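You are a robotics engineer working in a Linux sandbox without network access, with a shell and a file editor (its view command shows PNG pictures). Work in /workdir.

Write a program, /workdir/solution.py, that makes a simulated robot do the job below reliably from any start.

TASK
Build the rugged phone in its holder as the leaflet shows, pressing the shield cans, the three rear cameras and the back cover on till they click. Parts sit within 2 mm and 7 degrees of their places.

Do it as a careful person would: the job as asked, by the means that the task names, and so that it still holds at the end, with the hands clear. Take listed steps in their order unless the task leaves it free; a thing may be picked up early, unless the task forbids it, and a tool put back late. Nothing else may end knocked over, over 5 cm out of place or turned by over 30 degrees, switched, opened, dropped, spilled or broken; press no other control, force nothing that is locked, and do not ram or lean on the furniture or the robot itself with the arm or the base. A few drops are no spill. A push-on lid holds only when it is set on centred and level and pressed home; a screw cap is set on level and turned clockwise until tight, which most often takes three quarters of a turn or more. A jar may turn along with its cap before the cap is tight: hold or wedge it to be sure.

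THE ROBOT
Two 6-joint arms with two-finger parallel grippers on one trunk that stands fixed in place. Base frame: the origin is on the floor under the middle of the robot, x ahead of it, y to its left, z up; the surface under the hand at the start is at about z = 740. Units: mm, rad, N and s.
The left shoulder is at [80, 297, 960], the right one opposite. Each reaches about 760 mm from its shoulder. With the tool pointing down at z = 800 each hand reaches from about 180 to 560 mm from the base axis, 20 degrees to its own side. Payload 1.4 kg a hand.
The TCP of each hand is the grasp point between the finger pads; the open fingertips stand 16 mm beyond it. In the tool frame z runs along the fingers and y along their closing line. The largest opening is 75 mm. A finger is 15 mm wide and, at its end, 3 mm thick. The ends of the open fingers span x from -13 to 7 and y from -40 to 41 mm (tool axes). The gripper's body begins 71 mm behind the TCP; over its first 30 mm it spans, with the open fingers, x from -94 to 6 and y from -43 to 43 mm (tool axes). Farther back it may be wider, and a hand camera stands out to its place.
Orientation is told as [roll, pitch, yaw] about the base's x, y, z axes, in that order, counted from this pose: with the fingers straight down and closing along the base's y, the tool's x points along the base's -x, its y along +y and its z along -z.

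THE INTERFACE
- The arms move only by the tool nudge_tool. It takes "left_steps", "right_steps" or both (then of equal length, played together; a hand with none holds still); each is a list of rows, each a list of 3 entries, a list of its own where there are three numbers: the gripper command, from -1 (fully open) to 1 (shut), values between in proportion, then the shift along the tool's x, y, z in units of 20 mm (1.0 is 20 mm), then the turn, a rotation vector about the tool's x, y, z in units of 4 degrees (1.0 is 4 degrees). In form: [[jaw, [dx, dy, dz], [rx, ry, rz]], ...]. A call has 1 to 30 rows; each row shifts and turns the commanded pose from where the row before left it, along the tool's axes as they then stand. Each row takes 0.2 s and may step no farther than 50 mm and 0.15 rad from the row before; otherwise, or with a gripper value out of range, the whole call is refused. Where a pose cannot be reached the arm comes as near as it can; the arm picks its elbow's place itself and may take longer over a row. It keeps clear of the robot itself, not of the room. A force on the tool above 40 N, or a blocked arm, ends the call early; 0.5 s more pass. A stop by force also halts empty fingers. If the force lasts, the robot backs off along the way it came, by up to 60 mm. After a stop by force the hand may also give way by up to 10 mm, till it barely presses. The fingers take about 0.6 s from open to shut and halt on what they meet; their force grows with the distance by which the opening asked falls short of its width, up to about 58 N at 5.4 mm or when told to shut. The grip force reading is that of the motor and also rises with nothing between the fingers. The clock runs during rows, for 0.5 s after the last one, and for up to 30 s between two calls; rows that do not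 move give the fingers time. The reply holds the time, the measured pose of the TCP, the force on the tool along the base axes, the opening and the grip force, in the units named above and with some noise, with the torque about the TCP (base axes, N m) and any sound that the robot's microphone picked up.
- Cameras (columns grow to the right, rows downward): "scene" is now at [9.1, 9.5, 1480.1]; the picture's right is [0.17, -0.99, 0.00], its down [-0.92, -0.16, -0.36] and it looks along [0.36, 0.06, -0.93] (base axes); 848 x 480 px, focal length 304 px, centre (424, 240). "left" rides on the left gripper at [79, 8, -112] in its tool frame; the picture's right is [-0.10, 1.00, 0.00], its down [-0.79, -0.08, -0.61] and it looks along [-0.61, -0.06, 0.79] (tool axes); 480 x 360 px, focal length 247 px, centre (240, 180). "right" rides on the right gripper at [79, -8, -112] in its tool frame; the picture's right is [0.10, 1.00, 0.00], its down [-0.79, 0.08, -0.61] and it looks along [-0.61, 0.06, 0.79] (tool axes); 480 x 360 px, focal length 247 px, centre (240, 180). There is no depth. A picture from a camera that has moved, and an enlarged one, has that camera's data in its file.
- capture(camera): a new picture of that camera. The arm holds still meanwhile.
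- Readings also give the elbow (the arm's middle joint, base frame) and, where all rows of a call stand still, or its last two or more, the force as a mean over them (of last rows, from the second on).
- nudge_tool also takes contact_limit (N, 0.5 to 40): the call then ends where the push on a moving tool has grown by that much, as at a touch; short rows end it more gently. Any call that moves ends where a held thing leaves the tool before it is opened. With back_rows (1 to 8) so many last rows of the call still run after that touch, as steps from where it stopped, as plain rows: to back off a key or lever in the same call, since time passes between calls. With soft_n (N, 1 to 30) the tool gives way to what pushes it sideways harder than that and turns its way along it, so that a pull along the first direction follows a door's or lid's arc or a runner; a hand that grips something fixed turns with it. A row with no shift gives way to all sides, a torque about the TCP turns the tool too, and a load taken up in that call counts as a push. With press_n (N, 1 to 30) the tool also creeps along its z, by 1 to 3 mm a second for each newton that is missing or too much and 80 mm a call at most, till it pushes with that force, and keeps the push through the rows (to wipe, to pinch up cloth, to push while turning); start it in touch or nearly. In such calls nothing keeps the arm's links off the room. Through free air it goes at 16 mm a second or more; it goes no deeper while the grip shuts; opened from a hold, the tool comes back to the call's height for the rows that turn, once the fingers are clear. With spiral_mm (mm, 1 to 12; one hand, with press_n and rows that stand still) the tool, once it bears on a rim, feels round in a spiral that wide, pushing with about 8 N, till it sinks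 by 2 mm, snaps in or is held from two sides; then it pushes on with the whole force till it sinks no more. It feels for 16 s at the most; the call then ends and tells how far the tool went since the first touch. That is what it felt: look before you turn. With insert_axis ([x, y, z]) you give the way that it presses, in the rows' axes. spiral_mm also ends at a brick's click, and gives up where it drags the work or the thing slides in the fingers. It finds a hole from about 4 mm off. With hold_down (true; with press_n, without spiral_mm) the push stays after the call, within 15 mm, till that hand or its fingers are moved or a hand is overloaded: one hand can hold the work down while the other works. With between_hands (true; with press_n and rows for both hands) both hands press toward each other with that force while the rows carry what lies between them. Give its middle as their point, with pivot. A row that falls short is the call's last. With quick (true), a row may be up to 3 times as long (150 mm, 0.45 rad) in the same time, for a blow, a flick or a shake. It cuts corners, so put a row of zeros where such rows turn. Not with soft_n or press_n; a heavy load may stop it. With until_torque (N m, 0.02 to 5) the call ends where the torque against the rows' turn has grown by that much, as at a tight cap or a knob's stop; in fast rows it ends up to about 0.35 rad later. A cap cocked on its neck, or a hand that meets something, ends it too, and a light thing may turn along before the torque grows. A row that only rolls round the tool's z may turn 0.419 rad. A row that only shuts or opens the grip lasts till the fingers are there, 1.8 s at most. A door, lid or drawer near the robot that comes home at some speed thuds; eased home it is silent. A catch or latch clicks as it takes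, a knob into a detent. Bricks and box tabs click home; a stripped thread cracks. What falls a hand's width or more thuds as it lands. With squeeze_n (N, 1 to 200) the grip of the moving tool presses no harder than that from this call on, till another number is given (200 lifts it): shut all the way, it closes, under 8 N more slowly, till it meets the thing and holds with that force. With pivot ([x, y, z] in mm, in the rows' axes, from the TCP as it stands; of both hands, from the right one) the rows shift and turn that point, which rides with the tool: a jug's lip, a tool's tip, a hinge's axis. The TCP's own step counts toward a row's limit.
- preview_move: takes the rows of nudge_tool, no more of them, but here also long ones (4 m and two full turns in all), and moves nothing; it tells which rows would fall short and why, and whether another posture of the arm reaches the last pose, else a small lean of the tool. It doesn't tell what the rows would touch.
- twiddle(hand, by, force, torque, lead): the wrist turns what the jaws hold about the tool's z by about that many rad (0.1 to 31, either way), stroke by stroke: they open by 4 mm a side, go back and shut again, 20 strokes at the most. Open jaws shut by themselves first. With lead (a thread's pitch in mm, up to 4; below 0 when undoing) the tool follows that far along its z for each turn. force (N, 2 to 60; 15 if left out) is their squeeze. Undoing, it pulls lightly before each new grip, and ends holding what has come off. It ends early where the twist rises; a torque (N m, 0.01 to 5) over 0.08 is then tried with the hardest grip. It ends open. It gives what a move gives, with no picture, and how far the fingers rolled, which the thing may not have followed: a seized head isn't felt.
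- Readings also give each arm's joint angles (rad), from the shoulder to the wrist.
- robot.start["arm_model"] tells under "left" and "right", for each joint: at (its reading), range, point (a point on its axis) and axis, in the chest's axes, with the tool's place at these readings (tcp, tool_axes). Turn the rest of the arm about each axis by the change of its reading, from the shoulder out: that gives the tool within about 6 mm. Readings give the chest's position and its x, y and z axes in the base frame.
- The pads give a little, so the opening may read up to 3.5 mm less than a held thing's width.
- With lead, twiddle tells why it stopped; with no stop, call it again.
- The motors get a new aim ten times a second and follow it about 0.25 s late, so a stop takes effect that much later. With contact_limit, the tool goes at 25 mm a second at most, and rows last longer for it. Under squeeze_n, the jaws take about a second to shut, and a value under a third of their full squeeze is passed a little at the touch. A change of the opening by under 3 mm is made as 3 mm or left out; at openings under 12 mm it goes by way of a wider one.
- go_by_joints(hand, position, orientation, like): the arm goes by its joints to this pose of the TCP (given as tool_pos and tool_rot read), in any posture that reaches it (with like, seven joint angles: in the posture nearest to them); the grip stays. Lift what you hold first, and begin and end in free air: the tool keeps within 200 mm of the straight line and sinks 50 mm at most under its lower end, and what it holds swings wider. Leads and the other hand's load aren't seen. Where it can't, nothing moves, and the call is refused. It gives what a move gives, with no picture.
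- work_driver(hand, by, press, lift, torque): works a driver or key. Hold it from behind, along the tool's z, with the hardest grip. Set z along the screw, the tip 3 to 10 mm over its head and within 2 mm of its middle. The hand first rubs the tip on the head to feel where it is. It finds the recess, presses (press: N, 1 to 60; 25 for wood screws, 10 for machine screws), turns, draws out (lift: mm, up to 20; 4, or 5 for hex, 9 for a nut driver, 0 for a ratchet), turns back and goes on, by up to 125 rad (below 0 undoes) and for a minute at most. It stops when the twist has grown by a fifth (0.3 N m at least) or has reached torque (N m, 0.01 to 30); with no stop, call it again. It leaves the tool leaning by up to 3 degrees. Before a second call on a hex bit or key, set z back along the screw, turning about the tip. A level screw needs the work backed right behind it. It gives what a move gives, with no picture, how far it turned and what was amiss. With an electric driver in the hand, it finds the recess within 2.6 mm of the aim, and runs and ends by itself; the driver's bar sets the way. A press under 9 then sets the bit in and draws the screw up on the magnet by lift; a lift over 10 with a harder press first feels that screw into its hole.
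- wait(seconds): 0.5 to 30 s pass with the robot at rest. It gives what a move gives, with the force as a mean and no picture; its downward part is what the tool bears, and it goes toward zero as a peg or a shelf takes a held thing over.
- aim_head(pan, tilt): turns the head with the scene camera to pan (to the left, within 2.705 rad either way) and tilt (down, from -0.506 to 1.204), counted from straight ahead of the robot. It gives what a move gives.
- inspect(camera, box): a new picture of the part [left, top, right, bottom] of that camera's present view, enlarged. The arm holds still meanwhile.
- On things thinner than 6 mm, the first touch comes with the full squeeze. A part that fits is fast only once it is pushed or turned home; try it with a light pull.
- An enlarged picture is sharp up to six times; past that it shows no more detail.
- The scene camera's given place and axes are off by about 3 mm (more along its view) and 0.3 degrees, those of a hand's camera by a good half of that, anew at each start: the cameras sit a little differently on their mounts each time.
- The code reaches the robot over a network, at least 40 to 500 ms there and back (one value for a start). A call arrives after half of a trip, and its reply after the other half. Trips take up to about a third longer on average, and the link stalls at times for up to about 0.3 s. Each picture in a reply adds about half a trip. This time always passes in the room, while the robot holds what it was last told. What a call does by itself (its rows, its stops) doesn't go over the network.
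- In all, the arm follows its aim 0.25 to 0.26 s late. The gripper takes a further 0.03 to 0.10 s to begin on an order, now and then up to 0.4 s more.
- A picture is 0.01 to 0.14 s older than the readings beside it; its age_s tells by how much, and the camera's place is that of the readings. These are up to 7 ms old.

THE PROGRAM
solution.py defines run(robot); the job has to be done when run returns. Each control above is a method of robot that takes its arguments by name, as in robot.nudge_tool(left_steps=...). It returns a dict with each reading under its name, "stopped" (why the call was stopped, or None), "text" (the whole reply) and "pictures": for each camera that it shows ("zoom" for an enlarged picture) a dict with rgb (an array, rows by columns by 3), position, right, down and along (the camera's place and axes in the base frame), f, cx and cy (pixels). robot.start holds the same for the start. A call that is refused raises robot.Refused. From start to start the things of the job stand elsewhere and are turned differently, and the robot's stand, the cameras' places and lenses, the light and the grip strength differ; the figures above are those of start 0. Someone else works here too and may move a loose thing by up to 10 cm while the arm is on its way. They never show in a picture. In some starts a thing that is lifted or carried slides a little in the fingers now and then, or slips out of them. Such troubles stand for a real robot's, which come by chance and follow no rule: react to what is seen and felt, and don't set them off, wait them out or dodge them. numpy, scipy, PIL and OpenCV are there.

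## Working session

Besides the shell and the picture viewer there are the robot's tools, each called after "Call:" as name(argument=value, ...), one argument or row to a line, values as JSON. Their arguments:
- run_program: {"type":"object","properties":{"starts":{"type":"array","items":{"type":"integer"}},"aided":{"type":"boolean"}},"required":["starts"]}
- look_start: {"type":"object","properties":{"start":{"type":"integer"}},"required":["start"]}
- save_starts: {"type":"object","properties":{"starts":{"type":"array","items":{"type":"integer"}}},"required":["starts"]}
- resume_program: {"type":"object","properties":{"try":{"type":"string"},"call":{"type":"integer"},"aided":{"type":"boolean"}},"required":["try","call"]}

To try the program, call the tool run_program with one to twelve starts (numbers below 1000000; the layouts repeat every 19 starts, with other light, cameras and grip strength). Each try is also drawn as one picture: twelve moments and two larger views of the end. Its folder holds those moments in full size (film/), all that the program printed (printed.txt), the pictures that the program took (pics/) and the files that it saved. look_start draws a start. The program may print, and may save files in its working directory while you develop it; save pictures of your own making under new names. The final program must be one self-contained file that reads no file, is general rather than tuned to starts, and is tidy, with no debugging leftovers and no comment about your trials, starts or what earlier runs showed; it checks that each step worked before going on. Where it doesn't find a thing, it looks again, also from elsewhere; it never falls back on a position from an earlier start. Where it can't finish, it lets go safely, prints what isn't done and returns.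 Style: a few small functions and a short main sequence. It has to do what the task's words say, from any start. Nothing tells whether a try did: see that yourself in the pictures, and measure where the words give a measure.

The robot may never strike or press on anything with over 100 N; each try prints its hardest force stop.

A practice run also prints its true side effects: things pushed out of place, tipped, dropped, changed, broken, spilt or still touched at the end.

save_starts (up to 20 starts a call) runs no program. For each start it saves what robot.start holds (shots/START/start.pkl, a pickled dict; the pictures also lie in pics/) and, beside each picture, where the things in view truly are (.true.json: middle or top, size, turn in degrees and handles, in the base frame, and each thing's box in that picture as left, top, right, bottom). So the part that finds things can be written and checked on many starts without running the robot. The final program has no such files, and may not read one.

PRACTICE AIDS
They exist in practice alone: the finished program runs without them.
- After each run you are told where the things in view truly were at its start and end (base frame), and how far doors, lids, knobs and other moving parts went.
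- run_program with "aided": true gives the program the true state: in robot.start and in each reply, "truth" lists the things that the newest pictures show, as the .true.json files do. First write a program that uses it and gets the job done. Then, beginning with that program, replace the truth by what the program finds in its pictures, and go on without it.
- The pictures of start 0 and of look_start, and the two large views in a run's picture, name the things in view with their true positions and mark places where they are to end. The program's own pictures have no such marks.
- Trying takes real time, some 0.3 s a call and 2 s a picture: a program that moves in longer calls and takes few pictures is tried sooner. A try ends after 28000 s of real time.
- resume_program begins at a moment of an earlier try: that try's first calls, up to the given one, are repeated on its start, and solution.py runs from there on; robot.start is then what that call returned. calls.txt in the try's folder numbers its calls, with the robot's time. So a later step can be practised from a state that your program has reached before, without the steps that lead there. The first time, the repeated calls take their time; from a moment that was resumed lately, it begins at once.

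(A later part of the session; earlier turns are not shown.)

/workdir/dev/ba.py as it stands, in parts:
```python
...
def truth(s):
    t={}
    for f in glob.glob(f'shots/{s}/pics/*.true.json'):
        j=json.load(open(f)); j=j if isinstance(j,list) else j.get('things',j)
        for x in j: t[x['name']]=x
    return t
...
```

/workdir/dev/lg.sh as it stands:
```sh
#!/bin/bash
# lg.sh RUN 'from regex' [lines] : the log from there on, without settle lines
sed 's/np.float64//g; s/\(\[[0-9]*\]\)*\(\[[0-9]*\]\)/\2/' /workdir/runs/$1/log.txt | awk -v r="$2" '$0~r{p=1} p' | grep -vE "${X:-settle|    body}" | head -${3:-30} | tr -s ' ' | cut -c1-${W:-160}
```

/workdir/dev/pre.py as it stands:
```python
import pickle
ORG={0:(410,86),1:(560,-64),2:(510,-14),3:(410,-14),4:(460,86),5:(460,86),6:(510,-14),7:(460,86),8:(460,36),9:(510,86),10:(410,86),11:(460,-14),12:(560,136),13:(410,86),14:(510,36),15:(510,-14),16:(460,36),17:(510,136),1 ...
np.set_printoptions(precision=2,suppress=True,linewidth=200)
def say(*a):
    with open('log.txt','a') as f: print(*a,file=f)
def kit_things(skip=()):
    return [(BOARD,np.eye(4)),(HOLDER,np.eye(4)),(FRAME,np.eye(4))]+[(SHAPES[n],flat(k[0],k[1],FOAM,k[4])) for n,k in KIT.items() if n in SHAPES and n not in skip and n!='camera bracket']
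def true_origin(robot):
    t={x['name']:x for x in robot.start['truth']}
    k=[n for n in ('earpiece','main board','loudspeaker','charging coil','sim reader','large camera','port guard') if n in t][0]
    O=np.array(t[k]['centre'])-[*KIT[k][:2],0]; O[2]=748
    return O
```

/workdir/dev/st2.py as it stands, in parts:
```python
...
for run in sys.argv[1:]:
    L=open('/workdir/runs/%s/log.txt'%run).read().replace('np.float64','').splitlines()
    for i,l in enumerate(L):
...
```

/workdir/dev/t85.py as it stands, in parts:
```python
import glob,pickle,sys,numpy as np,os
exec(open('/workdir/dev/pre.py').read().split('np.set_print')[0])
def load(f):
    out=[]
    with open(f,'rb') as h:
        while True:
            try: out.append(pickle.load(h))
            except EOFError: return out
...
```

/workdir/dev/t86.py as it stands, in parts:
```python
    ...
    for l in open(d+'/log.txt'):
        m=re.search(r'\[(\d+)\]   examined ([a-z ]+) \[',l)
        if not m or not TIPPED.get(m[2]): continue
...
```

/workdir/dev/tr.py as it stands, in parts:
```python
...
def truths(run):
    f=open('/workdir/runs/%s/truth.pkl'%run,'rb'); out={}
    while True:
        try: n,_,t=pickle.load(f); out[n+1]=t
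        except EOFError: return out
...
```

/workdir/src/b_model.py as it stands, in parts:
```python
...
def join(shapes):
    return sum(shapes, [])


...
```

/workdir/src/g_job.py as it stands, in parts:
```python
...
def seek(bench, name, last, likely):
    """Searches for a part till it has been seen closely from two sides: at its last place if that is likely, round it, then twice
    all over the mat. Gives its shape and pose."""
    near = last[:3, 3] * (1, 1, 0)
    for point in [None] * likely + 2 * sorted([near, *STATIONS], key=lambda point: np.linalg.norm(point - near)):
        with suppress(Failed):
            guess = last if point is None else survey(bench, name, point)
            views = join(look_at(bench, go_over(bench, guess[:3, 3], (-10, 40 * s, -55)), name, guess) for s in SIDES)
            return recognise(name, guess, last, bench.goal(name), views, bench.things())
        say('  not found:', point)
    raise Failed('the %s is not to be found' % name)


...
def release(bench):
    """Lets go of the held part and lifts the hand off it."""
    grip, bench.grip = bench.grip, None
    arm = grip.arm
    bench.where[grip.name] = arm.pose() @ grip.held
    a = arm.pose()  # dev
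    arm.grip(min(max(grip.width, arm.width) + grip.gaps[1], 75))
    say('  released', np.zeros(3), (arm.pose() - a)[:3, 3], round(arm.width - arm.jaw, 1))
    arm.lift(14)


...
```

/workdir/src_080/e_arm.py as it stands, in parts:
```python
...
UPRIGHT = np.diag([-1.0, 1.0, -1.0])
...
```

Call:
run_program(
  starts=[0,1,2,8,12,3],
  aided=true,
)

```text
start 0: the program ran to its end; ended at 2459 s after 1353 calls; force stops 1, the hardest at 40 N; side effects: none; picture: runs/083_start0/film.png
truly, at the start (base frame, mm): earpiece middle [453.0, 311.0, 759.0], turned 0.0 degrees; selfie camera middle [453.0, 361.0, 759.0], turned -90.0 degrees; headphone socket middle [453.0, 408.0, 759.0], turned -90.0 degrees; vibration motor middle [453.0, -229.0, 759.0], turned -90.0 degrees; sim reader middle [388.0, -169.0, 759.0], turned 0.0 degrees; antenna strip middle [398.0, -229.0, 759.0], turned -90.0 degrees; antenna strip middle [353.0, -229.0, 759.0], turned -90.0 degrees; main board middle [413.0, 246.0, 758.0], turned -90.0 degrees; camera bracket middle [216.0, 283.0, 751.0], turned -20.0 degrees; charge port board middle [283.0, -169.0, 758.0], turned -90.0 degrees; port guard middle [283.0, -229.0, 759.0], turned -90.0 degrees; flat battery middle [423.0, -82.0, 760.0], turned -90.0 degrees; charging coil middle [288.0, -84.0, 758.0], turned -90.0 degrees; long shield can middle [383.0, 311.0, 758.0], turned -90.0 degrees; short shield can middle [383.0, 361.0, 758.0], turned 0.0 degrees; large camera middle [313.0, 311.0, 760.0], turned -90.0 degrees
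truly, at the end (base frame, mm): earpiece middle [453.0, 310.0, 759.0], turned 0.0 degrees; loudspeaker middle [453.0, -170.0, 759.0], turned -90.0 degrees; vibration motor middle [453.0, -230.0, 759.0], turned -90.0 degrees; sim reader middle [388.0, -170.0, 759.0], turned 0.0 degrees; antenna strip middle [398.0, -230.0, 759.0], turned -90.0 degrees; antenna strip middle [353.0, -230.0, 759.0], turned -90.0 degrees; main board middle [413.0, 245.0, 758.0], turned -90.0 degrees; camera bracket middle [216.0, 282.0, 751.0], turned -20.0 degrees; charge port board middle [290.0, 92.0, 750.0], turned 91.0 degrees; port guard middle [283.0, -230.0, 759.0], turned -90.0 degrees; flat battery middle [423.0, -83.0, 760.0], turned -90.0 degrees; charging coil middle [288.0, -85.0, 758.0], turned -90.0 degrees; long shield can middle [383.0, 310.0, 758.0], turned -90.0 degrees; large camera middle [313.0, 310.0, 760.0], turned -90.0 degrees; medium camera middle [313.0, 360.0, 760.0], turned -90.0 degrees; rugged back cover middle [215.0, 129.0, 760.0], turned -96.0 degrees
Setting the charge port board upright.
Setting the charge port board on its side upright.
Setting the charge port board on its back upright.
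Setting the charge port board on its back upright.
Setting the charge port board on its back upright.
Setting the charge port board on its back upright.
Setting the charge port board on its back upright.
Setting the charge port board on its back upright.
Setting the charge port board on its back upright.
Setting the charge port board on its back upright.
Setting the small camera upright.

start 1: the program ran to its end; ended at 1817 s after 678 calls; force stops 0; side effects: none; picture: runs/083_start1/film.png
truly, at the start (base frame, mm): earpiece middle [603.0, 161.0, 759.0], turned 0.0 degrees; selfie camera middle [603.0, 211.0, 759.0], turned -90.0 degrees; headphone socket middle [603.0, 258.0, 759.0], turned -90.0 degrees; loudspeaker middle [603.0, -319.0, 759.0], turned -90.0 degrees; vibration motor middle [603.0, -379.0, 759.0], turned -90.0 degrees; sim reader middle [538.0, -319.0, 759.0], turned 0.0 degrees; antenna strip middle [548.0, -379.0, 759.0], turned -90.0 degrees; antenna strip middle [503.0, -379.0, 759.0], turned -90.0 degrees; main board middle [563.0, 96.0, 758.0], turned -90.0 degrees; camera bracket middle [406.0, 291.0, 749.0], turned 93.0 degrees; charge port board middle [433.0, -319.0, 758.0], turned -90.0 degrees; port guard middle [433.0, -379.0, 759.0], turned -90.0 degrees; flat battery middle [573.0, -232.0, 760.0], turned -90.0 degrees; charging coil middle [438.0, -234.0, 758.0], turned -90.0 degrees; long shield can middle [533.0, 161.0, 758.0], turned -90.0 degrees; short shield can middle [533.0, 211.0, 758.0], turned 0.0 degrees
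truly, at the end (base frame, mm): earpiece middle [603.0, 161.0, 759.0], turned 0.0 degrees; headphone socket middle [535.0, 10.0, 767.0], turned -90.0 degrees; loudspeaker middle [603.0, -319.0, 759.0], turned -90.0 degrees; vibration motor middle [603.0, -379.0, 759.0], turned -90.0 degrees; sim reader middle [538.0, -319.0, 759.0], turned 0.0 degrees; antenna strip middle [501.0, -364.0, 750.0], turned -179.0 degrees; antenna strip middle [503.0, -379.0, 759.0], turned -90.0 degrees; main board middle [563.0, 96.0, 758.0], turned -90.0 degrees; camera bracket middle [406.0, 291.0, 749.0], turned 93.0 degrees; charge port board middle [433.0, -319.0, 758.0], turned -90.0 degrees; port guard middle [433.0, -379.0, 759.0], turned -90.0 degrees; flat battery middle [573.0, -232.0, 760.0], turned -90.0 degrees; charging coil middle [438.0, -234.0, 758.0], turned -90.0 degrees; long shield can middle [533.0, 161.0, 758.0], turned -90.0 degrees; short shield can middle [533.0, 211.0, 758.0], turned 0.0 degrees; large camera middle [463.0, 161.0, 760.0], turned -90.0 degrees
Setting the headphone socket upright.
Setting the headphone socket on its end upright.
Setting the headphone socket on its back upright.
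Setting the headphone socket on its side upright.
Setting the headphone socket on its side upright.
Setting the headphone socket on its back upright.
Setting the headphone socket on its side upright.
Setting the far antenna strip upright.

start 2: the program ran to its end; ended at 1722 s after 681 calls; force stops 0; side effects: none; picture: runs/083_start2/film.png
truly, at the start (base frame, mm): earpiece middle [553.0, 211.0, 759.0], turned 0.0 degrees; selfie camera middle [553.0, 261.0, 759.0], turned -90.0 degrees; headphone socket middle [553.0, 308.0, 759.0], turned -90.0 degrees; loudspeaker middle [553.0, -269.0, 759.0], turned -90.0 degrees; vibration motor middle [553.0, -329.0, 759.0], turned -90.0 degrees; sim reader middle [488.0, -269.0, 759.0], turned 0.0 degrees; antenna strip middle [498.0, -329.0, 759.0], turned -90.0 degrees; antenna strip middle [453.0, -329.0, 759.0], turned -90.0 degrees; main board middle [513.0, 146.0, 758.0], turned -90.0 degrees; camera bracket middle [354.0, 327.0, 751.0], turned 157.0 degrees; charge port board middle [383.0, -269.0, 758.0], turned -90.0 degrees; port guard middle [383.0, -329.0, 759.0], turned -90.0 degrees; flat battery middle [523.0, -182.0, 760.0], turned -90.0 degrees; charging coil middle [388.0, -184.0, 758.0], turned -90.0 degrees; long shield can middle [483.0, 211.0, 758.0], turned -90.0 degrees; short shield can middle [483.0, 261.0, 758.0], turned 0.0 degrees
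truly, at the end (base frame, mm): earpiece middle [553.0, 211.0, 759.0], turned 0.0 degrees; selfie camera middle [536.0, 60.0, 767.0], turned -180.0 degrees; loudspeaker middle [553.0, -269.0, 759.0], turned -90.0 degrees; vibration motor middle [446.0, -335.0, 755.0], turned 92.0 degrees; sim reader middle [488.0, -269.0, 759.0], turned 0.0 degrees; antenna strip middle [498.0, -329.0, 759.0], turned -90.0 degrees; antenna strip middle [460.0, -325.0, 750.0], turned -87.0 degrees; main board middle [513.0, 146.0, 758.0], turned -90.0 degrees; camera bracket middle [354.0, 327.0, 751.0], turned 157.0 degrees; charge port board middle [383.0, -269.0, 758.0], turned -90.0 degrees; port guard middle [383.0, -329.0, 759.0], turned -90.0 degrees; flat battery middle [523.0, -182.0, 760.0], turned -90.0 degrees; charging coil middle [388.0, -184.0, 758.0], turned -90.0 degrees; long shield can middle [483.0, 211.0, 758.0], turned -90.0 degrees; short shield can middle [483.0, 261.0, 758.0], turned 0.0 degrees; large camera middle [413.0, 211.0, 760.0], turned -90.0 degrees
Setting the selfie camera upright.
Setting the selfie camera on its side upright.
Setting the selfie camera on its back upright.
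Setting the selfie camera on its side upright.
Setting the selfie camera on its back upright.
Setting the selfie camera on its side upright.
Setting the vibration motor upright.
Setting the vibration motor on its side upright.

start 8: the program ran to its end; ended at 1777 s after 635 calls; force stops 0; side effects: none; picture: runs/083_start8/film.png
truly, at the start (base frame, mm): earpiece middle [503.0, 261.0, 759.0], turned 0.0 degrees; selfie camera middle [503.0, 311.0, 759.0], turned -90.0 degrees; headphone socket middle [503.0, 358.0, 759.0], turned -90.0 degrees; loudspeaker middle [503.0, -219.0, 759.0], turned -90.0 degrees; sim reader middle [438.0, -219.0, 759.0], turned 0.0 degrees; antenna strip middle [448.0, -279.0, 759.0], turned -90.0 degrees; antenna strip middle [403.0, -279.0, 759.0], turned -90.0 degrees; main board middle [463.0, 196.0, 758.0], turned -90.0 degrees; camera bracket middle [299.0, 296.0, 751.0], turned -106.0 degrees; charge port board middle [333.0, -219.0, 758.0], turned -90.0 degrees; port guard middle [333.0, -279.0, 759.0], turned -90.0 degrees; flat battery middle [473.0, -132.0, 760.0], turned -90.0 degrees; charging coil middle [338.0, -134.0, 758.0], turned -90.0 degrees; long shield can middle [433.0, 261.0, 758.0], turned -90.0 degrees; short shield can middle [433.0, 311.0, 758.0], turned 0.0 degrees; large camera middle [363.0, 261.0, 760.0], turned -90.0 degrees
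truly, at the end (base frame, mm): earpiece middle [503.0, 261.0, 759.0], turned 0.0 degrees; selfie camera middle [503.0, 311.0, 759.0], turned -90.0 degrees; headphone socket middle [503.0, 358.0, 759.0], turned -90.0 degrees; loudspeaker middle [439.0, -20.0, 767.0], turned -90.0 degrees; sim reader middle [438.0, -219.0, 759.0], turned 0.0 degrees; main board middle [463.0, 196.0, 758.0], turned -90.0 degrees; camera bracket middle [299.0, 296.0, 751.0], turned -106.0 degrees; charge port board middle [333.0, -219.0, 758.0], turned -90.0 degrees; port guard middle [289.0, -409.0, 743.0], turned -61.0 degrees; flat battery middle [473.0, -132.0, 760.0], turned -90.0 degrees; charging coil middle [338.0, -134.0, 758.0], turned -90.0 degrees; long shield can middle [433.0, 261.0, 758.0], turned -90.0 degrees; short shield can middle [434.0, 311.0, 758.0], turned 0.0 degrees; large camera middle [363.0, 261.0, 760.0], turned -90.0 degrees; medium camera middle [363.0, 311.0, 760.0], turned -90.0 degrees; small camera middle [363.0, 358.0, 760.0], turned -90.0 degrees
Setting the loudspeaker upright.
Setting the loudspeaker on its side upright.
Setting the loudspeaker on its side upright.
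Setting the loudspeaker on its side upright.
Setting the loudspeaker on its back upright.
Setting the loudspeaker on its back upright.
Setting the loudspeaker on its back upright.
Setting the loudspeaker on its back upright.
Setting the loudspeaker on its side upright.
Setting the short shield can upright.
Setting the short shield can on its side upright.
Setting the short shield can on its back upright.
Setting the short shield can on its side upright.

start 12: the program ran to its end; ended at 2893 s after 963 calls; force stops 0; side effects: none; picture: runs/083_start12/film.png
truly, at the start (base frame, mm): earpiece middle [603.0, 361.0, 759.0], turned 0.0 degrees; selfie camera middle [603.0, 411.0, 759.0], turned -90.0 degrees; headphone socket middle [603.0, 458.0, 759.0], turned -90.0 degrees; loudspeaker middle [603.0, -119.0, 759.0], turned -90.0 degrees; vibration motor middle [603.0, -179.0, 759.0], turned -90.0 degrees; sim reader middle [538.0, -119.0, 759.0], turned 0.0 degrees; antenna strip middle [548.0, -179.0, 759.0], turned -90.0 degrees; antenna strip middle [503.0, -179.0, 759.0], turned -90.0 degrees; main board middle [563.0, 296.0, 758.0], turned -90.0 degrees; camera bracket middle [541.0, 451.0, 751.0], turned 120.0 degrees; charge port board middle [433.0, -119.0, 758.0], turned -90.0 degrees; port guard middle [433.0, -179.0, 759.0], turned -90.0 degrees; flat battery middle [573.0, -32.0, 760.0], turned -90.0 degrees; charging coil middle [438.0, -34.0, 758.0], turned -90.0 degrees; long shield can middle [533.0, 361.0, 758.0], turned -90.0 degrees; short shield can middle [533.0, 411.0, 758.0], turned 0.0 degrees
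truly, at the end (base frame, mm): earpiece middle [560.0, 210.0, 767.0], turned -90.0 degrees; selfie camera middle [603.0, 411.0, 759.0], turned -90.0 degrees; headphone socket middle [603.0, 458.0, 759.0], turned -90.0 degrees; loudspeaker middle [603.0, -119.0, 759.0], turned -90.0 degrees; vibration motor middle [603.0, -179.0, 759.0], turned -90.0 degrees; sim reader middle [399.0, 355.0, 757.0], turned 0.0 degrees; antenna strip middle [548.0, -179.0, 759.0], turned -90.0 degrees; antenna strip middle [503.0, -179.0, 759.0], turned -90.0 degrees; main board middle [563.0, 296.0, 758.0], turned -90.0 degrees; camera bracket middle [541.0, 451.0, 751.0], turned 120.0 degrees; charge port board middle [433.0, -119.0, 758.0], turned -90.0 degrees; port guard middle [433.0, -179.0, 759.0], turned -90.0 degrees; flat battery middle [573.0, -32.0, 760.0], turned -90.0 degrees; charging coil middle [438.0, -34.0, 758.0], turned -90.0 degrees; long shield can middle [533.0, 361.0, 758.0], turned -90.0 degrees; short shield can middle [533.0, 411.0, 758.0], turned 0.0 degrees
Setting the earpiece upright.
Setting the earpiece on its side upright.
Setting the earpiece on its side upright.
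Setting the earpiece on its side upright.
Setting the earpiece on its side upright.
Setting the earpiece on its side upright.
Setting the earpiece on its side upright.
Setting the sim reader upright.
Setting the sim reader upright.
Setting the sim reader on its end upright.
Setting the sim reader on its end upright.
Setting the sim reader on its end upright.

start 3: the program ran to its end; ended at 1652 s after 590 calls; force stops 0; side effects: none; picture: runs/083_start3/film.png
truly, at the start (base frame, mm): earpiece middle [453.0, 211.0, 759.0], turned 0.0 degrees; selfie camera middle [453.0, 261.0, 759.0], turned -90.0 degrees; headphone socket middle [453.0, 308.0, 759.0], turned -90.0 degrees; loudspeaker middle [453.0, -269.0, 759.0], turned -90.0 degrees; vibration motor middle [453.0, -329.0, 759.0], turned -90.0 degrees; sim reader middle [388.0, -269.0, 759.0], turned 0.0 degrees; antenna strip middle [398.0, -329.0, 759.0], turned -90.0 degrees; antenna strip middle [353.0, -329.0, 759.0], turned -90.0 degrees; main board middle [413.0, 146.0, 758.0], turned -90.0 degrees; camera bracket middle [239.0, 233.0, 751.0], turned 78.0 degrees; charge port board middle [283.0, -269.0, 758.0], turned -90.0 degrees; port guard middle [283.0, -329.0, 759.0], turned -90.0 degrees; flat battery middle [423.0, -182.0, 760.0], turned -90.0 degrees; charging coil middle [288.0, -184.0, 758.0], turned -90.0 degrees; long shield can middle [383.0, 211.0, 758.0], turned -90.0 degrees; short shield can middle [383.0, 261.0, 758.0], turned 0.0 degrees
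truly, at the end (base frame, mm): earpiece middle [453.0, 211.0, 759.0], turned 0.0 degrees; selfie camera middle [453.0, 261.0, 759.0], turned -90.0 degrees; headphone socket middle [453.0, 308.0, 759.0], turned -90.0 degrees; loudspeaker middle [453.0, -269.0, 759.0], turned -90.0 degrees; vibration motor middle [453.0, -329.0, 759.0], turned -90.0 degrees; sim reader middle [388.0, -269.0, 759.0], turned 0.0 degrees; antenna strip middle [398.0, -329.0, 759.0], turned -90.0 degrees; antenna strip middle [344.0, -334.0, 758.0], turned -178.0 degrees; main board middle [413.0, 146.0, 758.0], turned -90.0 degrees; camera bracket middle [239.0, 233.0, 751.0], turned 78.0 degrees; charge port board middle [283.0, -269.0, 758.0], turned -90.0 degrees; port guard middle [283.0, -329.0, 759.0], turned -90.0 degrees; flat battery middle [423.0, -182.0, 760.0], turned -90.0 degrees; charging coil middle [288.0, -184.0, 758.0], turned -90.0 degrees; long shield can middle [383.0, 211.0, 758.0], turned -90.0 degrees; short shield can middle [383.0, 261.0, 758.0], turned 0.0 degrees
Setting the large camera upright.
Setting the large camera on its back upright.
Setting the large camera on its end upright.
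Setting the near antenna strip upright.
Setting the near antenna strip on its end upright.
```

```bash
cd /workdir; cat /tmp/bash_jobs.1000/a7a6d6f5a9f8/stdout | cut -c1-170
```

```text
near up none 73/150 644 port board t0 z2  0.00 d1 l1; b 0.00 d2 l178; s 0.00 d14 l72;
near up none 73/158 62 earpiece t11 z21  0.00 d3 l8; b 0.00 d3 l178; s 0.00 d5 l56;
near up none 73/158 1216 enna strip t0 z3  0.00 d14 l11; b 0.00 d16 l148; e 0.00 d1 l128;
near up none 70/129 98 enna strip t3 z23  0.00 d11 l12; b 0.00 d11 l168; e 0.00 d13 l96;
near up none 70/129 141 enna strip t0 z11  0.00 d0 l1; b 0.00 d6 l150; e 0.00 d3 l94;
near up none 70/132 92 enna strip t8 z20  0.00 d3 l7; b 0.00 d4 l173; e 0.00 d3 l91;
near up none 73/150 1166 enna strip t0 z11  0.00 d6 l16; b 0.00 d12 l174; e 0.00 d3 l98;
near up none 76/180 208 enna strip t0 z11  0.00 d9 l24; b 0.00 d3 l163; e 0.00 d1 l94;
near up WRONG 68/116 127 enna strip t8 z20  1.10 d6 l6; b 0.89 d6 l161; e 0.82 d6 l106;
near up none 73/149 503 enna strip t0 z19  0.00 d5 l8; b 0.00 d5 l156; e 0.00 d1 l107;
near up none 62/100 122 enna strip t0 z19  0.00 d1 l7; b 0.00 d6 l166; e 0.00 d11 l78;
near up WRONG 70/131 37 fie camera t0 z19  1.17 d1 l0; b 1.40 d2 l180; s 0.85 d19 l92; e 1.24 d6 l97;
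near up WRONG 73/149 141 fie camera t0 z11  1.09 d0 l0; b 1.34 d1 l180; s 0.83 d5 l95; e 1.00 d5 l98;
near up WRONG 73/150 258 fie camera t0 z3  0.93 d1 l0; b 1.16 d2 l180; s 0.00 d3 l85; e 0.81 d4 l90;
near up WRONG 73/151 68 fie camera t0 z3  1.03 d1 l0; b 1.35 d1 l180; s 0.00 d3 l81; e 0.00 d2 l89;
near up WRONG 76/177 202 fie camera t21 z20  1.04 d1 l18; b 1.23 d2 l161; s 1.03 d4 l73; e 0.90 d3 l87;
near up WRONG 73/158 348 shield can t0 z2  0.00 d3 l14; b 1.25 d0 l180; s 0.00 d3 l79; e 0.00 d4 l86;
near up none 73/152 302 all camera t0 z12  0.00 d10 l12; b 0.00 d6 l168; s 0.00 d9 l73; e 0.00 d5 l79;
near tipped WRONG 76/180 144 enna strip t55 z19  0.00 d5 l39; b 0.00 d2 l169; e 0.93 d1 l103;
near tipped WRONG 76/180 155 enna strip t55 z19  0.00 d3 l5; b 0.89 d3 l171; e 0.82 d1 l73;
near tipped WRONG 57/17 128 port guard t123 z7  1.07 d13 l57; b 1.18 d6 l125; s 1.01 d4 l79;
near tipped WRONG 73/150 785 port guard t180 z7  1.31 d2 l0;
near tipped WRONG 73/159 527 port guard t172 z25  1.52 d4 l7;
near tipped WRONG 57/17 134 port guard t123 z7  1.17 d6 l56; b 1.21 d1 l124; s 1.16 d7 l99;
near tipped WRONG 73/150 795 port guard t180 z7  1.25 d4 l1; b 1.32 d1 l179; s 0.00 d1 l86;
near tipped WRONG 73/149 235 shield can t180 z22  0.95 d1 l24; b 0.00 d4 l172; s 0.83 d3 l147; e 0.92 d14 l86;
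near tipped none 73/153 229 tion motor t90 z7  0.00 d6 l24; b 0.00 d3 l140; s 0.00 d3 l91; e 0.00 d3 l94;
near tipped none 73/153 239 tion motor t90 z7  0.00 d3 l8; b 0.00 d2 l154; s 0.64 d3 l93; e 0.00 d3 l92;
far up WRONG 70/129 153 enna strip t0 z11  0.00 d260 l18; b 1.18 d261 l172; e 0.00 d261 l94;
far up WRONG 70/132 98 enna strip t8 z20  0.84 d150 l64; b 0.92 d166 l135; e 0.00 d175 l99;
far up WRONG 73/153 361 enna strip t0 z11  0.00 d455 l3; b 0.00 d453 l177; e 1.17 d461 l88;
far up WRONG 73/152 284 ium camera t0 z12  1.13 d176 l0; b 0.00 d176 l176; s 0.00 d191 l91; e 0.00 d176 l85;
far up WRONG 73/151 666 enna strip t0 z19  0.00 d136 l37; b 1.12 d153 l159; e 1.03 d135 l82;
far up WRONG 73/150 236 fie camera t0 z3  0.00 d39 l6; b 0.00 d42 l135; s 0.97 d35 l90; e 0.97 d35 l90;
far up WRONG 73/149 284 all camera t0 z12  0.00 d282 l17; b 1.31 d298 l161; s 0.00 d295 l99; e 0.00 d298 l107;
far up WRONG 73/152 312 all camera t0 z12  0.00 d24 l6; b 1.15 d24 l180; s 0.00 d24 l79; e 0.00 d21 l91;
far up WRONG 73/148 333 all camera t0 z12  1.13 d102 l0; b 0.00 d102 l178; s 0.00 d103 l91; e 0.00 d104 l89;
far tipped WRONG 76/180 187 enna strip t55 z19  0.00 d309 l20; b 1.06 d301 l170; e 0.00 d309 l85;
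far tipped WRONG 73/158 526 rge camera t162 z26  0.00 d265 l2; b 0.95 d266 l157; s 0.00 d262 l86; e 0.00 d264 l86;
far tipped WRONG 73/156 199 oudspeaker t180 z3  0.00 d23 l9; b 0.00 d31 l157; s 1.30 d8 l90;
far tipped WRONG 73/159 478 port guard t180 z3  0.00 d10 l0; b 1.28 d5 l180; s 0.00 d5 l92;
far tipped WRONG 57/17 122 port guard t123 z7  1.13 d9 l56; b 1.26 d1 l124; s 1.05 d2 l90;
Counter({('near', 'up', 'ok'): 97, ('near', 'tipped', 'ok'): 61, ('far', 'tipped', 'none'): 24, ('far', 'up', 'none'): 23, ('near', 'up', 'none'): 11, ('far', 'up', 'WRON
tipped ok scores [0.   0.64 0.79 0.82 0.91 0.92 0.93 0.96 0.98 0.98 1.   1.   1.01 1.01
 1.02 1.03 1.06 1.06 1.09 1.09 1.13 1.14 1.14 1.15 1.16 1.17 1.18 1.18
 1.18 1.2  1.21 1.21 1.22 1.23 1.23 1.24 1.24 1.27 1.27 1.27 1.3  1.31
 1.32 1.34 1.34 1.35 1.35 1.35 1.36 1.36 1.38 1.42 1.42 1.42 1.43 1.44
 1.44 1.45 1.46 1.47 1.48 1.48 1.48 1.48 1.49]
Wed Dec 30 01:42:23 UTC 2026
```

```bash
cd /workdir && cat > dev/tu.py <<'E'
# turning log with the truth merged in
import os,pickle,sys,re,numpy as np
exec(open('/workdir/dev/pre.py').read().split('np.set_print')[0])
run=sys.argv[1]; O=np.array([*ORG[int(run.split('start')[1])%19],748]); f=open('/workdir/runs/%s/truth.pkl'%run,'rb'); R=[]
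while True:
    try: R.append(pickle.load(f))
    except EOFError: break
n=0; name=None; last=None; out=[]; nf=0
for l in open('/workdir/runs/%s/log.txt'%run):
    for m in re.findall(r'\[(\d+)\]',l): n=int(m)
    l=re.sub(r'\[\d+\]','',l).strip()
    m=re.match(r'TURN (.*?)( on its \w+)? (left|right) (\d+) (-?\d+) cost (\S+) .* to (\[.*\]) (\d+)',l)
    if m: name=m[1]; out.append('\n[%d] %s%s %s%s t%s c%s to%s l%s:'%(n,name[-7:],(m[2] or '')[7:],m[3][0],m[4],m[5],m[6][:4],np.array(m[7].strip('[]').split(),float)[:2].astype(int),m[8]))
    elif l.startswith('gripped'): out.append('G'+l.split()[1])
    elif l.startswith('released'): out.append('R')
    elif l.startswith('not found'): out.append('nf')
    elif re.match('RECOVER|UPRIGHT|DONE|GAVE|FAILED|STOP|NO BEAR|laying',l): out.append(l[:45])
    if name:
        ts=[[t for t in T if t['name'].endswith('antenna strip' if 'antenna' in name else name)] for k,_,T in R if k<=n]; ts=[t for t in ts if t]
        if ts:
            t=max(ts[-1],key=lambda t:t['tilt']); v=(*(np.array(t['centre'])-O).astype(int),t['tilt'])
            if last is None or abs(v[3]-last[3])>12 or np.abs(np.subtract(v,last)[:2]).max()>6: out.append('(%d,%d,%d t%d)'%v); last=v
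print(run,re.sub(r'(nf ){3,}','nf+ ',' '.join(out)))
E
for s in 0 1 2 8 12 3; do python3 dev/tu.py 083_start$s; done
```

```text
083_start0 
[23] t board l270 t40 c10.5 to[-120    1] l80: (-127,-255,10 t0) (-122,2,12 t81) G45.3 R 
[81] t board side l270 t40 c9.38 to[-120    7] l80: (-123,3,11 t171) G45.3 R RECOVER charge port board on its back 
[189] t board back l270 t40 c9.37 to[-120    2] l80: (-121,-1,12 t100) G45.1 (-121,6,2 t156) R 
[244] t board back l270 t40 c9.42 to[-120    2] l104: STOP stopped in row 9 (left hand): the force  
[290] t board back l270 t40 c10.6 to[-120    2] l105: (-121,7,2 t180) (-121,0,16 t99) G45.3 (-122,6,2 t180) R 
[346] t board back l270 t40 c9.74 to[-120    2] l80: (-123,2,11 t100) G45.1 (-120,5,2 t180) R 
[403] t board back l270 t40 c9.44 to[-120    2] l80: (-121,1,13 t100) G45.1 (-121,6,2 t180) R 
[460] t board back l270 t40 c10.5 to[-120    2] l80: (-122,1,12 t100) G45.1 (-121,6,2 t180) R 
[516] t board back l270 t40 c10.4 to[-120    2] l80: (-121,-1,16 t100) G45.1 (-121,5,2 t180) R 
[574] t board back l90 t40 c10.5 to[-120    2] l80: (-122,0,15 t100) G45.1 (-120,6,2 t180) R GAVE UP charge port board the charge port boa 
[578]  camera l90 t40 c6.17 to[-140  315] l80: (-97,321,12 t0) (-136,317,18 t81) G11.0 R nf NO BEARINGS 0 nf+ GAVE UP small camera the small camera is not 
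083_start1 nf nf 
[66]  socket l0 t40 c7.83 to[-160  304] l80: (43,322,11 t0) (-160,303,12 t80) G11.0 R 
[132]  socket end l0 t40 c5.79 to[-160  307] l80: (-161,301,14 t170) G11.0 R RECOVER headphone socket on its back 
[273]  socket back l270 t40 c6.37 to[-159  303] l80: (-161,300,13 t100) G14.1 R 
[326]  socket side l90 t5 c0.2 to[-159  300] l0: G14.1 R 
[402]  socket side l90 t40 c5.8 to[-160  305] l74: (-161,300,14 t170) G14.1 R 
[468]  socket back l90 t40 c6.38 to[-160  303] l80: (-162,301,12 t100) G14.1 R 
[533]  socket side l90 t40 c5.87 to[-160  305] l80: (-163,301,11 t10) G14.1 R UPRIGHT headphone socket (-26,77,27 t0) G14.1 R DONE headphone socket 1550 
[553] a strip r0 t40 c11.5 to[ -60 -295] l80: (-12,-315,11 t0) (-62,-298,11 t80) G19.0 R nf+ GAVE UP far antenna strip the far antenna str
083_start2 nf nf 
[25]  camera l0 t40 c7.34 to[-20 315] l80: (43,275,11 t0) (-20,320,13 t80) G11.0 R 
[89]  camera side l270 t40 c6.95 to[-20 313] l88: (-20,322,13 t10) G11.0 R RECOVER selfie camera on its back 
[267]  camera back l180 t40 c7.19 to[-20 316] l80: (-22,321,9 t80) G11.0 R 
[332]  camera side l90 t40 c7.45 to[-20 314] l72: (-18,321,15 t169) G11.2 R 
[410]  camera back l0 t40 c7.19 to[-20 316] l80: (-20,321,14 t100) G11.0 R 
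[475]  camera side l90 t40 c7.37 to[-19 314] l72: (-21,319,13 t10) G11.0 R UPRIGHT selfie camera (0,319,14 t9) G11.2 R (28,74,27 t3) G11.0 R DONE selfie camera 1544 
[576] n motor r0 t40 c7.15 to[ -60 -315] l80: (43,-315,11 t0) (-61,-318,21 t80) G12.0 R 
[665] n motor side r270 t40 c6.61 to[ -56 -314] l86: (-60,-319,21 t170) G11.8 (-64,-321,7 t90) R nf+ GAVE UP vibration motor the vibration motor i
083_start8 
[24] speaker r90 t40 c7.94 to[ -60 -315] l80: (43,-255,11 t0) (-60,-321,22 t80) G27.0 (-46,-318,12 t89) R 
[67] speaker side r270 t5 c0.77 to[ -63 -320] l27: G29.5 R 
[120] speaker side r0 t5 c0.77 to[ -82 -282] l25: (-82,-281,15 t90) G6.0 R 
[152] speaker side r270 t40 c7.16 to[ -60 -312] l80: (-60,-321,24 t170) G27.0 (-62,-320,10 t147) R RECOVER loudspeaker on its back 
[258] speaker back r90 t5 c0.2 to[ -81 -281] l34: 
[317] speaker back r90 t40 c7.35 to[ -61 -316] l87: (-75,-314,3 t180) STOP stopped in row 2 (right hand): the held  G4.8 R 
[378] speaker back r0 t10 c0.8 to[ -79 -280] l11: (-83,-284,10 t179) G14.0 R 
[425] speaker back r270 t40 c7.73 to[ -60 -316] l80: (-59,-321,21 t100) G27.0 R 
[469] speaker side r90 t40 c7.82 to[ -60 -312] l80: (-60,-321,24 t10) G27.0 R UPRIGHT loudspeaker (-22,-57,26 t1) G27.0 R DONE loudspeaker 1804 
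[544] eld can l270 t40 c6.47 to[-20 316] l80: (-27,275,10 t0) (-20,320,12 t80) G16.0 R 
[597] eld can side l270 t40 c6.29 to[-20 315] l80: (-19,321,15 t169) G16.0 R RECOVER short shield can on its back 
[715] eld can back l90 t40 c9.46 to[-20 317] l89: (-20,313,2 t180) STOP stopped in row 1 (left hand): the held t (-22,322,12 t100) G15.8 R 
[771] eld can side l90 t40 c6.18 to[-20 315] l80: (-21,319,13 t10) G16.0 R UPRIGHT short shield can (-29,275,17 t1) G9.0 R DONE short shield can 2644
083_start12 
[23] arpiece l270 t40 c7.77 to[-160  215] l80: (43,225,11 t0) (-160,220,12 t80) G19.0 R nf 
[107] arpiece side l90 t5 c0.2 to[-161  218] l19: G19.2 R 
[151] arpiece side l90 t5 c0.2 to[-160  220] l0: G19.0 R nf 
[236] arpiece side l90 t5 c0.2 to[-160  218] l18: G19.2 R 
[279] arpiece side l90 t5 c0.2 to[-160  218] l10: G19.0 R nf 
[363] arpiece side l90 t5 c0.2 to[-161  218] l18: G19.1 R RECOVER earpiece on its side 
[447] arpiece side l90 t40 c5.76 to[-160  214] l80: (-159,221,13 t10) G19.0 R UPRIGHT earpiece (0,75,30 t0) G11.0 R DONE earpiece 1421 
[510]  reader r270 t15 c0.96 to[ -60 -140] l0: (-22,-255,11 t0) (-60,-141,8 t1) G16.6 R 
[524]  reader l180 t40 c10.0 to[-160  215] l80: (-159,218,14 t81) G13.9 R 
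[588]  reader end l0 t5 c0.2 to[-159  218] l12: G14.2 R nf+ 
[1132]  reader end l0 t5 c0.2 to[-159  218] l11: G14.2 R 
[1197]  reader end l0 t5 c0.2 to[-159  218] l11: G14.2 R nf+ GAVE UP sim reader the sim reader is not to b
083_start3 
[23]  camera l270 t40 c7.6 to[-22 316] l80: G15.9 R 
[88]  camera back l180 t40 c7.04 to[-22 316] l80: G15.9 R RECOVER large camera on its side 
[216]  camera end l180 t40 c6.4 to[-24 312] l80: G15.9 R UPRIGHT large camera G15.9 R DONE large camera 857 
[276] a strip r0 t40 c7.04 to[ -60 -315] l80: (-12,-315,11 t0) (-60,-317,14 t80) G18.9 R 
[332] a strip end r0 t40 c6.37 to[ -58 -318] l81: nf+ GAVE UP near antenna strip the near antenna s
```

```bash
cd /workdir && dev/lg.sh 083_start0 'TURN charge port board on its back left 270 40 cost 9.42' 6 | cut -c1-200; grep -vE "settle|creep" runs/083_start0/log.txt | grep -B7 'cost 9.42' | cut -c1-170 | head -7; for r in 0:578 1:553 2:665 12:588; do s=${r%:*}; n=${r#*:}; echo == $s; awk -v n=$n '{if (match($0,/\[[0-9]+\] /)) {k=substr($0,RSTART+1,RLENGTH-3)+0}} k>n+3 && /examined|search/' runs/083_start$s/log.txt | sed 's/^\(\[[0-9]*\]\)*\(\[[0-9]*\]\)/\2/' | tr -s ' ' | head -6 | cut -c1-150; done
```

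```text
TURN charge port board on its back left 270 40 cost 9.42 [ 8. 12.] to [-120.01 2.37 7.44] 104 clock 593.0
[245] see [0.85] 0.65 [ 0.12 1.22 -0.24] [-0.2 -0.1 -0.6] ev 0.25
[246] see [0.78] 0.96 [-0.78 -5.82 -0.02] [-0.2 -0. 4.5] ev 0.25
[247] see [0.77] 0.85 [ 0.28 -0.5 -0.01] [-0.1 0. 2.2] ev 0.23
[248] see [0.75] 0.84 [ 0.48 -0.35 -0.01] [-0.1 0.1 1.2] ev 0.23
[249] see [0.75] 0.84 [ 1.09 1.06 -0.01] [-0. 0.1 1.5] ev 0.23
[192]    in hand 0.67 [-0.01 -0.02  0.  ] [ 0.2 -0.7 -0.1] 
[193]    in hand 0.66 [-0.02 -0.01  0.  ] [ 0.2 -0.7 -0.1] 
  down 0 rim 0 2.0 [0.93] [-0.92  4.06 -0.4 ] [ 0.1  0.1 -0.6] F [-2.2  1.7  2.8]  width 45.1
  released [0. 0. 0.] [-0.08  0.03  0.5 ] 0.3
[194][195][196][197][198][199][200][201][202][203][204][205][206][207][208][209][210][211][212][213][214]   examined charge port board [0.54 0.04 0.5  0.04] [-121.48    5
[215][216][217][218][219][220][221][222][223][224][225][226][227][228][229][230][231][232][233][234][235]   examined charge port board on its back [0.78 0.05 0.75 0.05] [
[236][237][238][239][240][241][242][243][244]   examined charge port board on its side [0.26 0.02 0.18 0.09] [-125.2     7.5     1.83] 1.2 lean 8.8 evidence 0.07 
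== 0
[592] examined small camera [0.2 0.21 0.21 0.2 ] [-138.55 320.62 -2.51] 14.2 lean 14.5 evidence -0.16 
[601] examined small camera on its back [0.41 0.41 0.41 0.4 ] [-140.23 324.42 6.63] 0.3 lean 29.3 evidence 0.05 
[622] examined small camera on its side [0.52 0.15 0.16 0.15] [-139.89 320.38 -0.33] -179.8 lean 5.0 evidence 0.17 
[644] examined small camera on its end [0.52 0.15 0.16 0.15] [-139.89 320.38 -0.33] 90.2 lean 5.0 evidence 0.17 
[646] search small camera [-140.49 318.55 0. ] 0.173 [-264.33 403.94 0. ] 6
[647] search small camera [-150 260 0] 0.204 [-230.77 306.92 0. ] 174
== 1
[566] examined far antenna strip [0.27 0.05 0.27 0.05] [ -59.69 -299.42 -1.01] -89.3 lean 1.7 evidence -0.02 
[575] examined far antenna strip on its back [0.44 0.13 0.44 0.13] [ -57.8 -310.43 10.07] 0.0 lean 38.1 evidence -0.11 
[596] examined far antenna strip on its end [0.6 0.05 0.59 0.03] [ -59.7 -300.27 0.29] -89.1 lean 2.2 evidence 0.12 
[598] search far antenna strip [ -59.72 -299.1 0. ] 0.483 [ -60.48 -300.64 0. ] -90
[607] examined far antenna strip [0.26 0.06 0.26 0.06] [ -59.78 -299.53 -0.91] -89.2 lean 1.5 evidence -0.02 
[616] examined far antenna strip on its back [0.5 0.06 0.5 0.06] [ -59.61 -300.51 -1.28] -89.0 lean 1.6 evidence 0.14 
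== 2
[678] examined vibration motor [0.1 0.11 0.1 0.11] [ -60.05 -319.49 14.26] -32.8 lean 40.5 evidence 0.11 
[699] examined vibration motor on its back [0.33 0.36 0.33 0.36] [ -63.78 -315.45 9.41] -128.7 lean 33.7 evidence 0.46 
[720] examined vibration motor on its side [0.26 0.1 0.3 0.16] [ -56.96 -315.8 3.28] 88.3 lean 23.8 evidence 0.54 buried
[741] examined vibration motor on its end [0.25 0.15 0.19 0.17] [ -53.12 -318.44 2.04] -41.2 lean 43.3 evidence 0.59 
[742] search vibration motor [ -59.78 -319.09 0. ] 0.435 [-109.01 -253.71 0. ] 126
[751] examined vibration motor [0.29 0.29 0.28 0.29] [-118.81 -255. 7.92] -51.0 lean 15.1 evidence -0.1 
== 12
[601] examined sim reader [0.18 0.13 0.18 0.13] [-159.16 225.53 7.91] -90.3 lean 1.1 evidence -0.28 
[610] examined sim reader on its back [0.26 0.1 0.26 0.1 ] [-162.26 214.2 13.88] -93.4 lean 28.8 evidence -0.26 
[631] examined sim reader on its side [0.49 0.01 0.4 0.02] [-159.47 223.25 2.23] -0.1 lean 11.3 evidence 0.11 
[652] examined sim reader on its end [0.61 0. 0.65 0.01] [-161.17 223.64 -0.36] -90.4 lean 10.8 evidence 0.17 
[653] search sim reader [-161.39 219.95 0. ] 0.329 [-26. 276.1 0. ] -90
[662] examined sim reader [0.27 0.28 0.27 0.28] [-24.91 275.26 5.01] -88.2 lean 4.8 evidence -0.43 
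```

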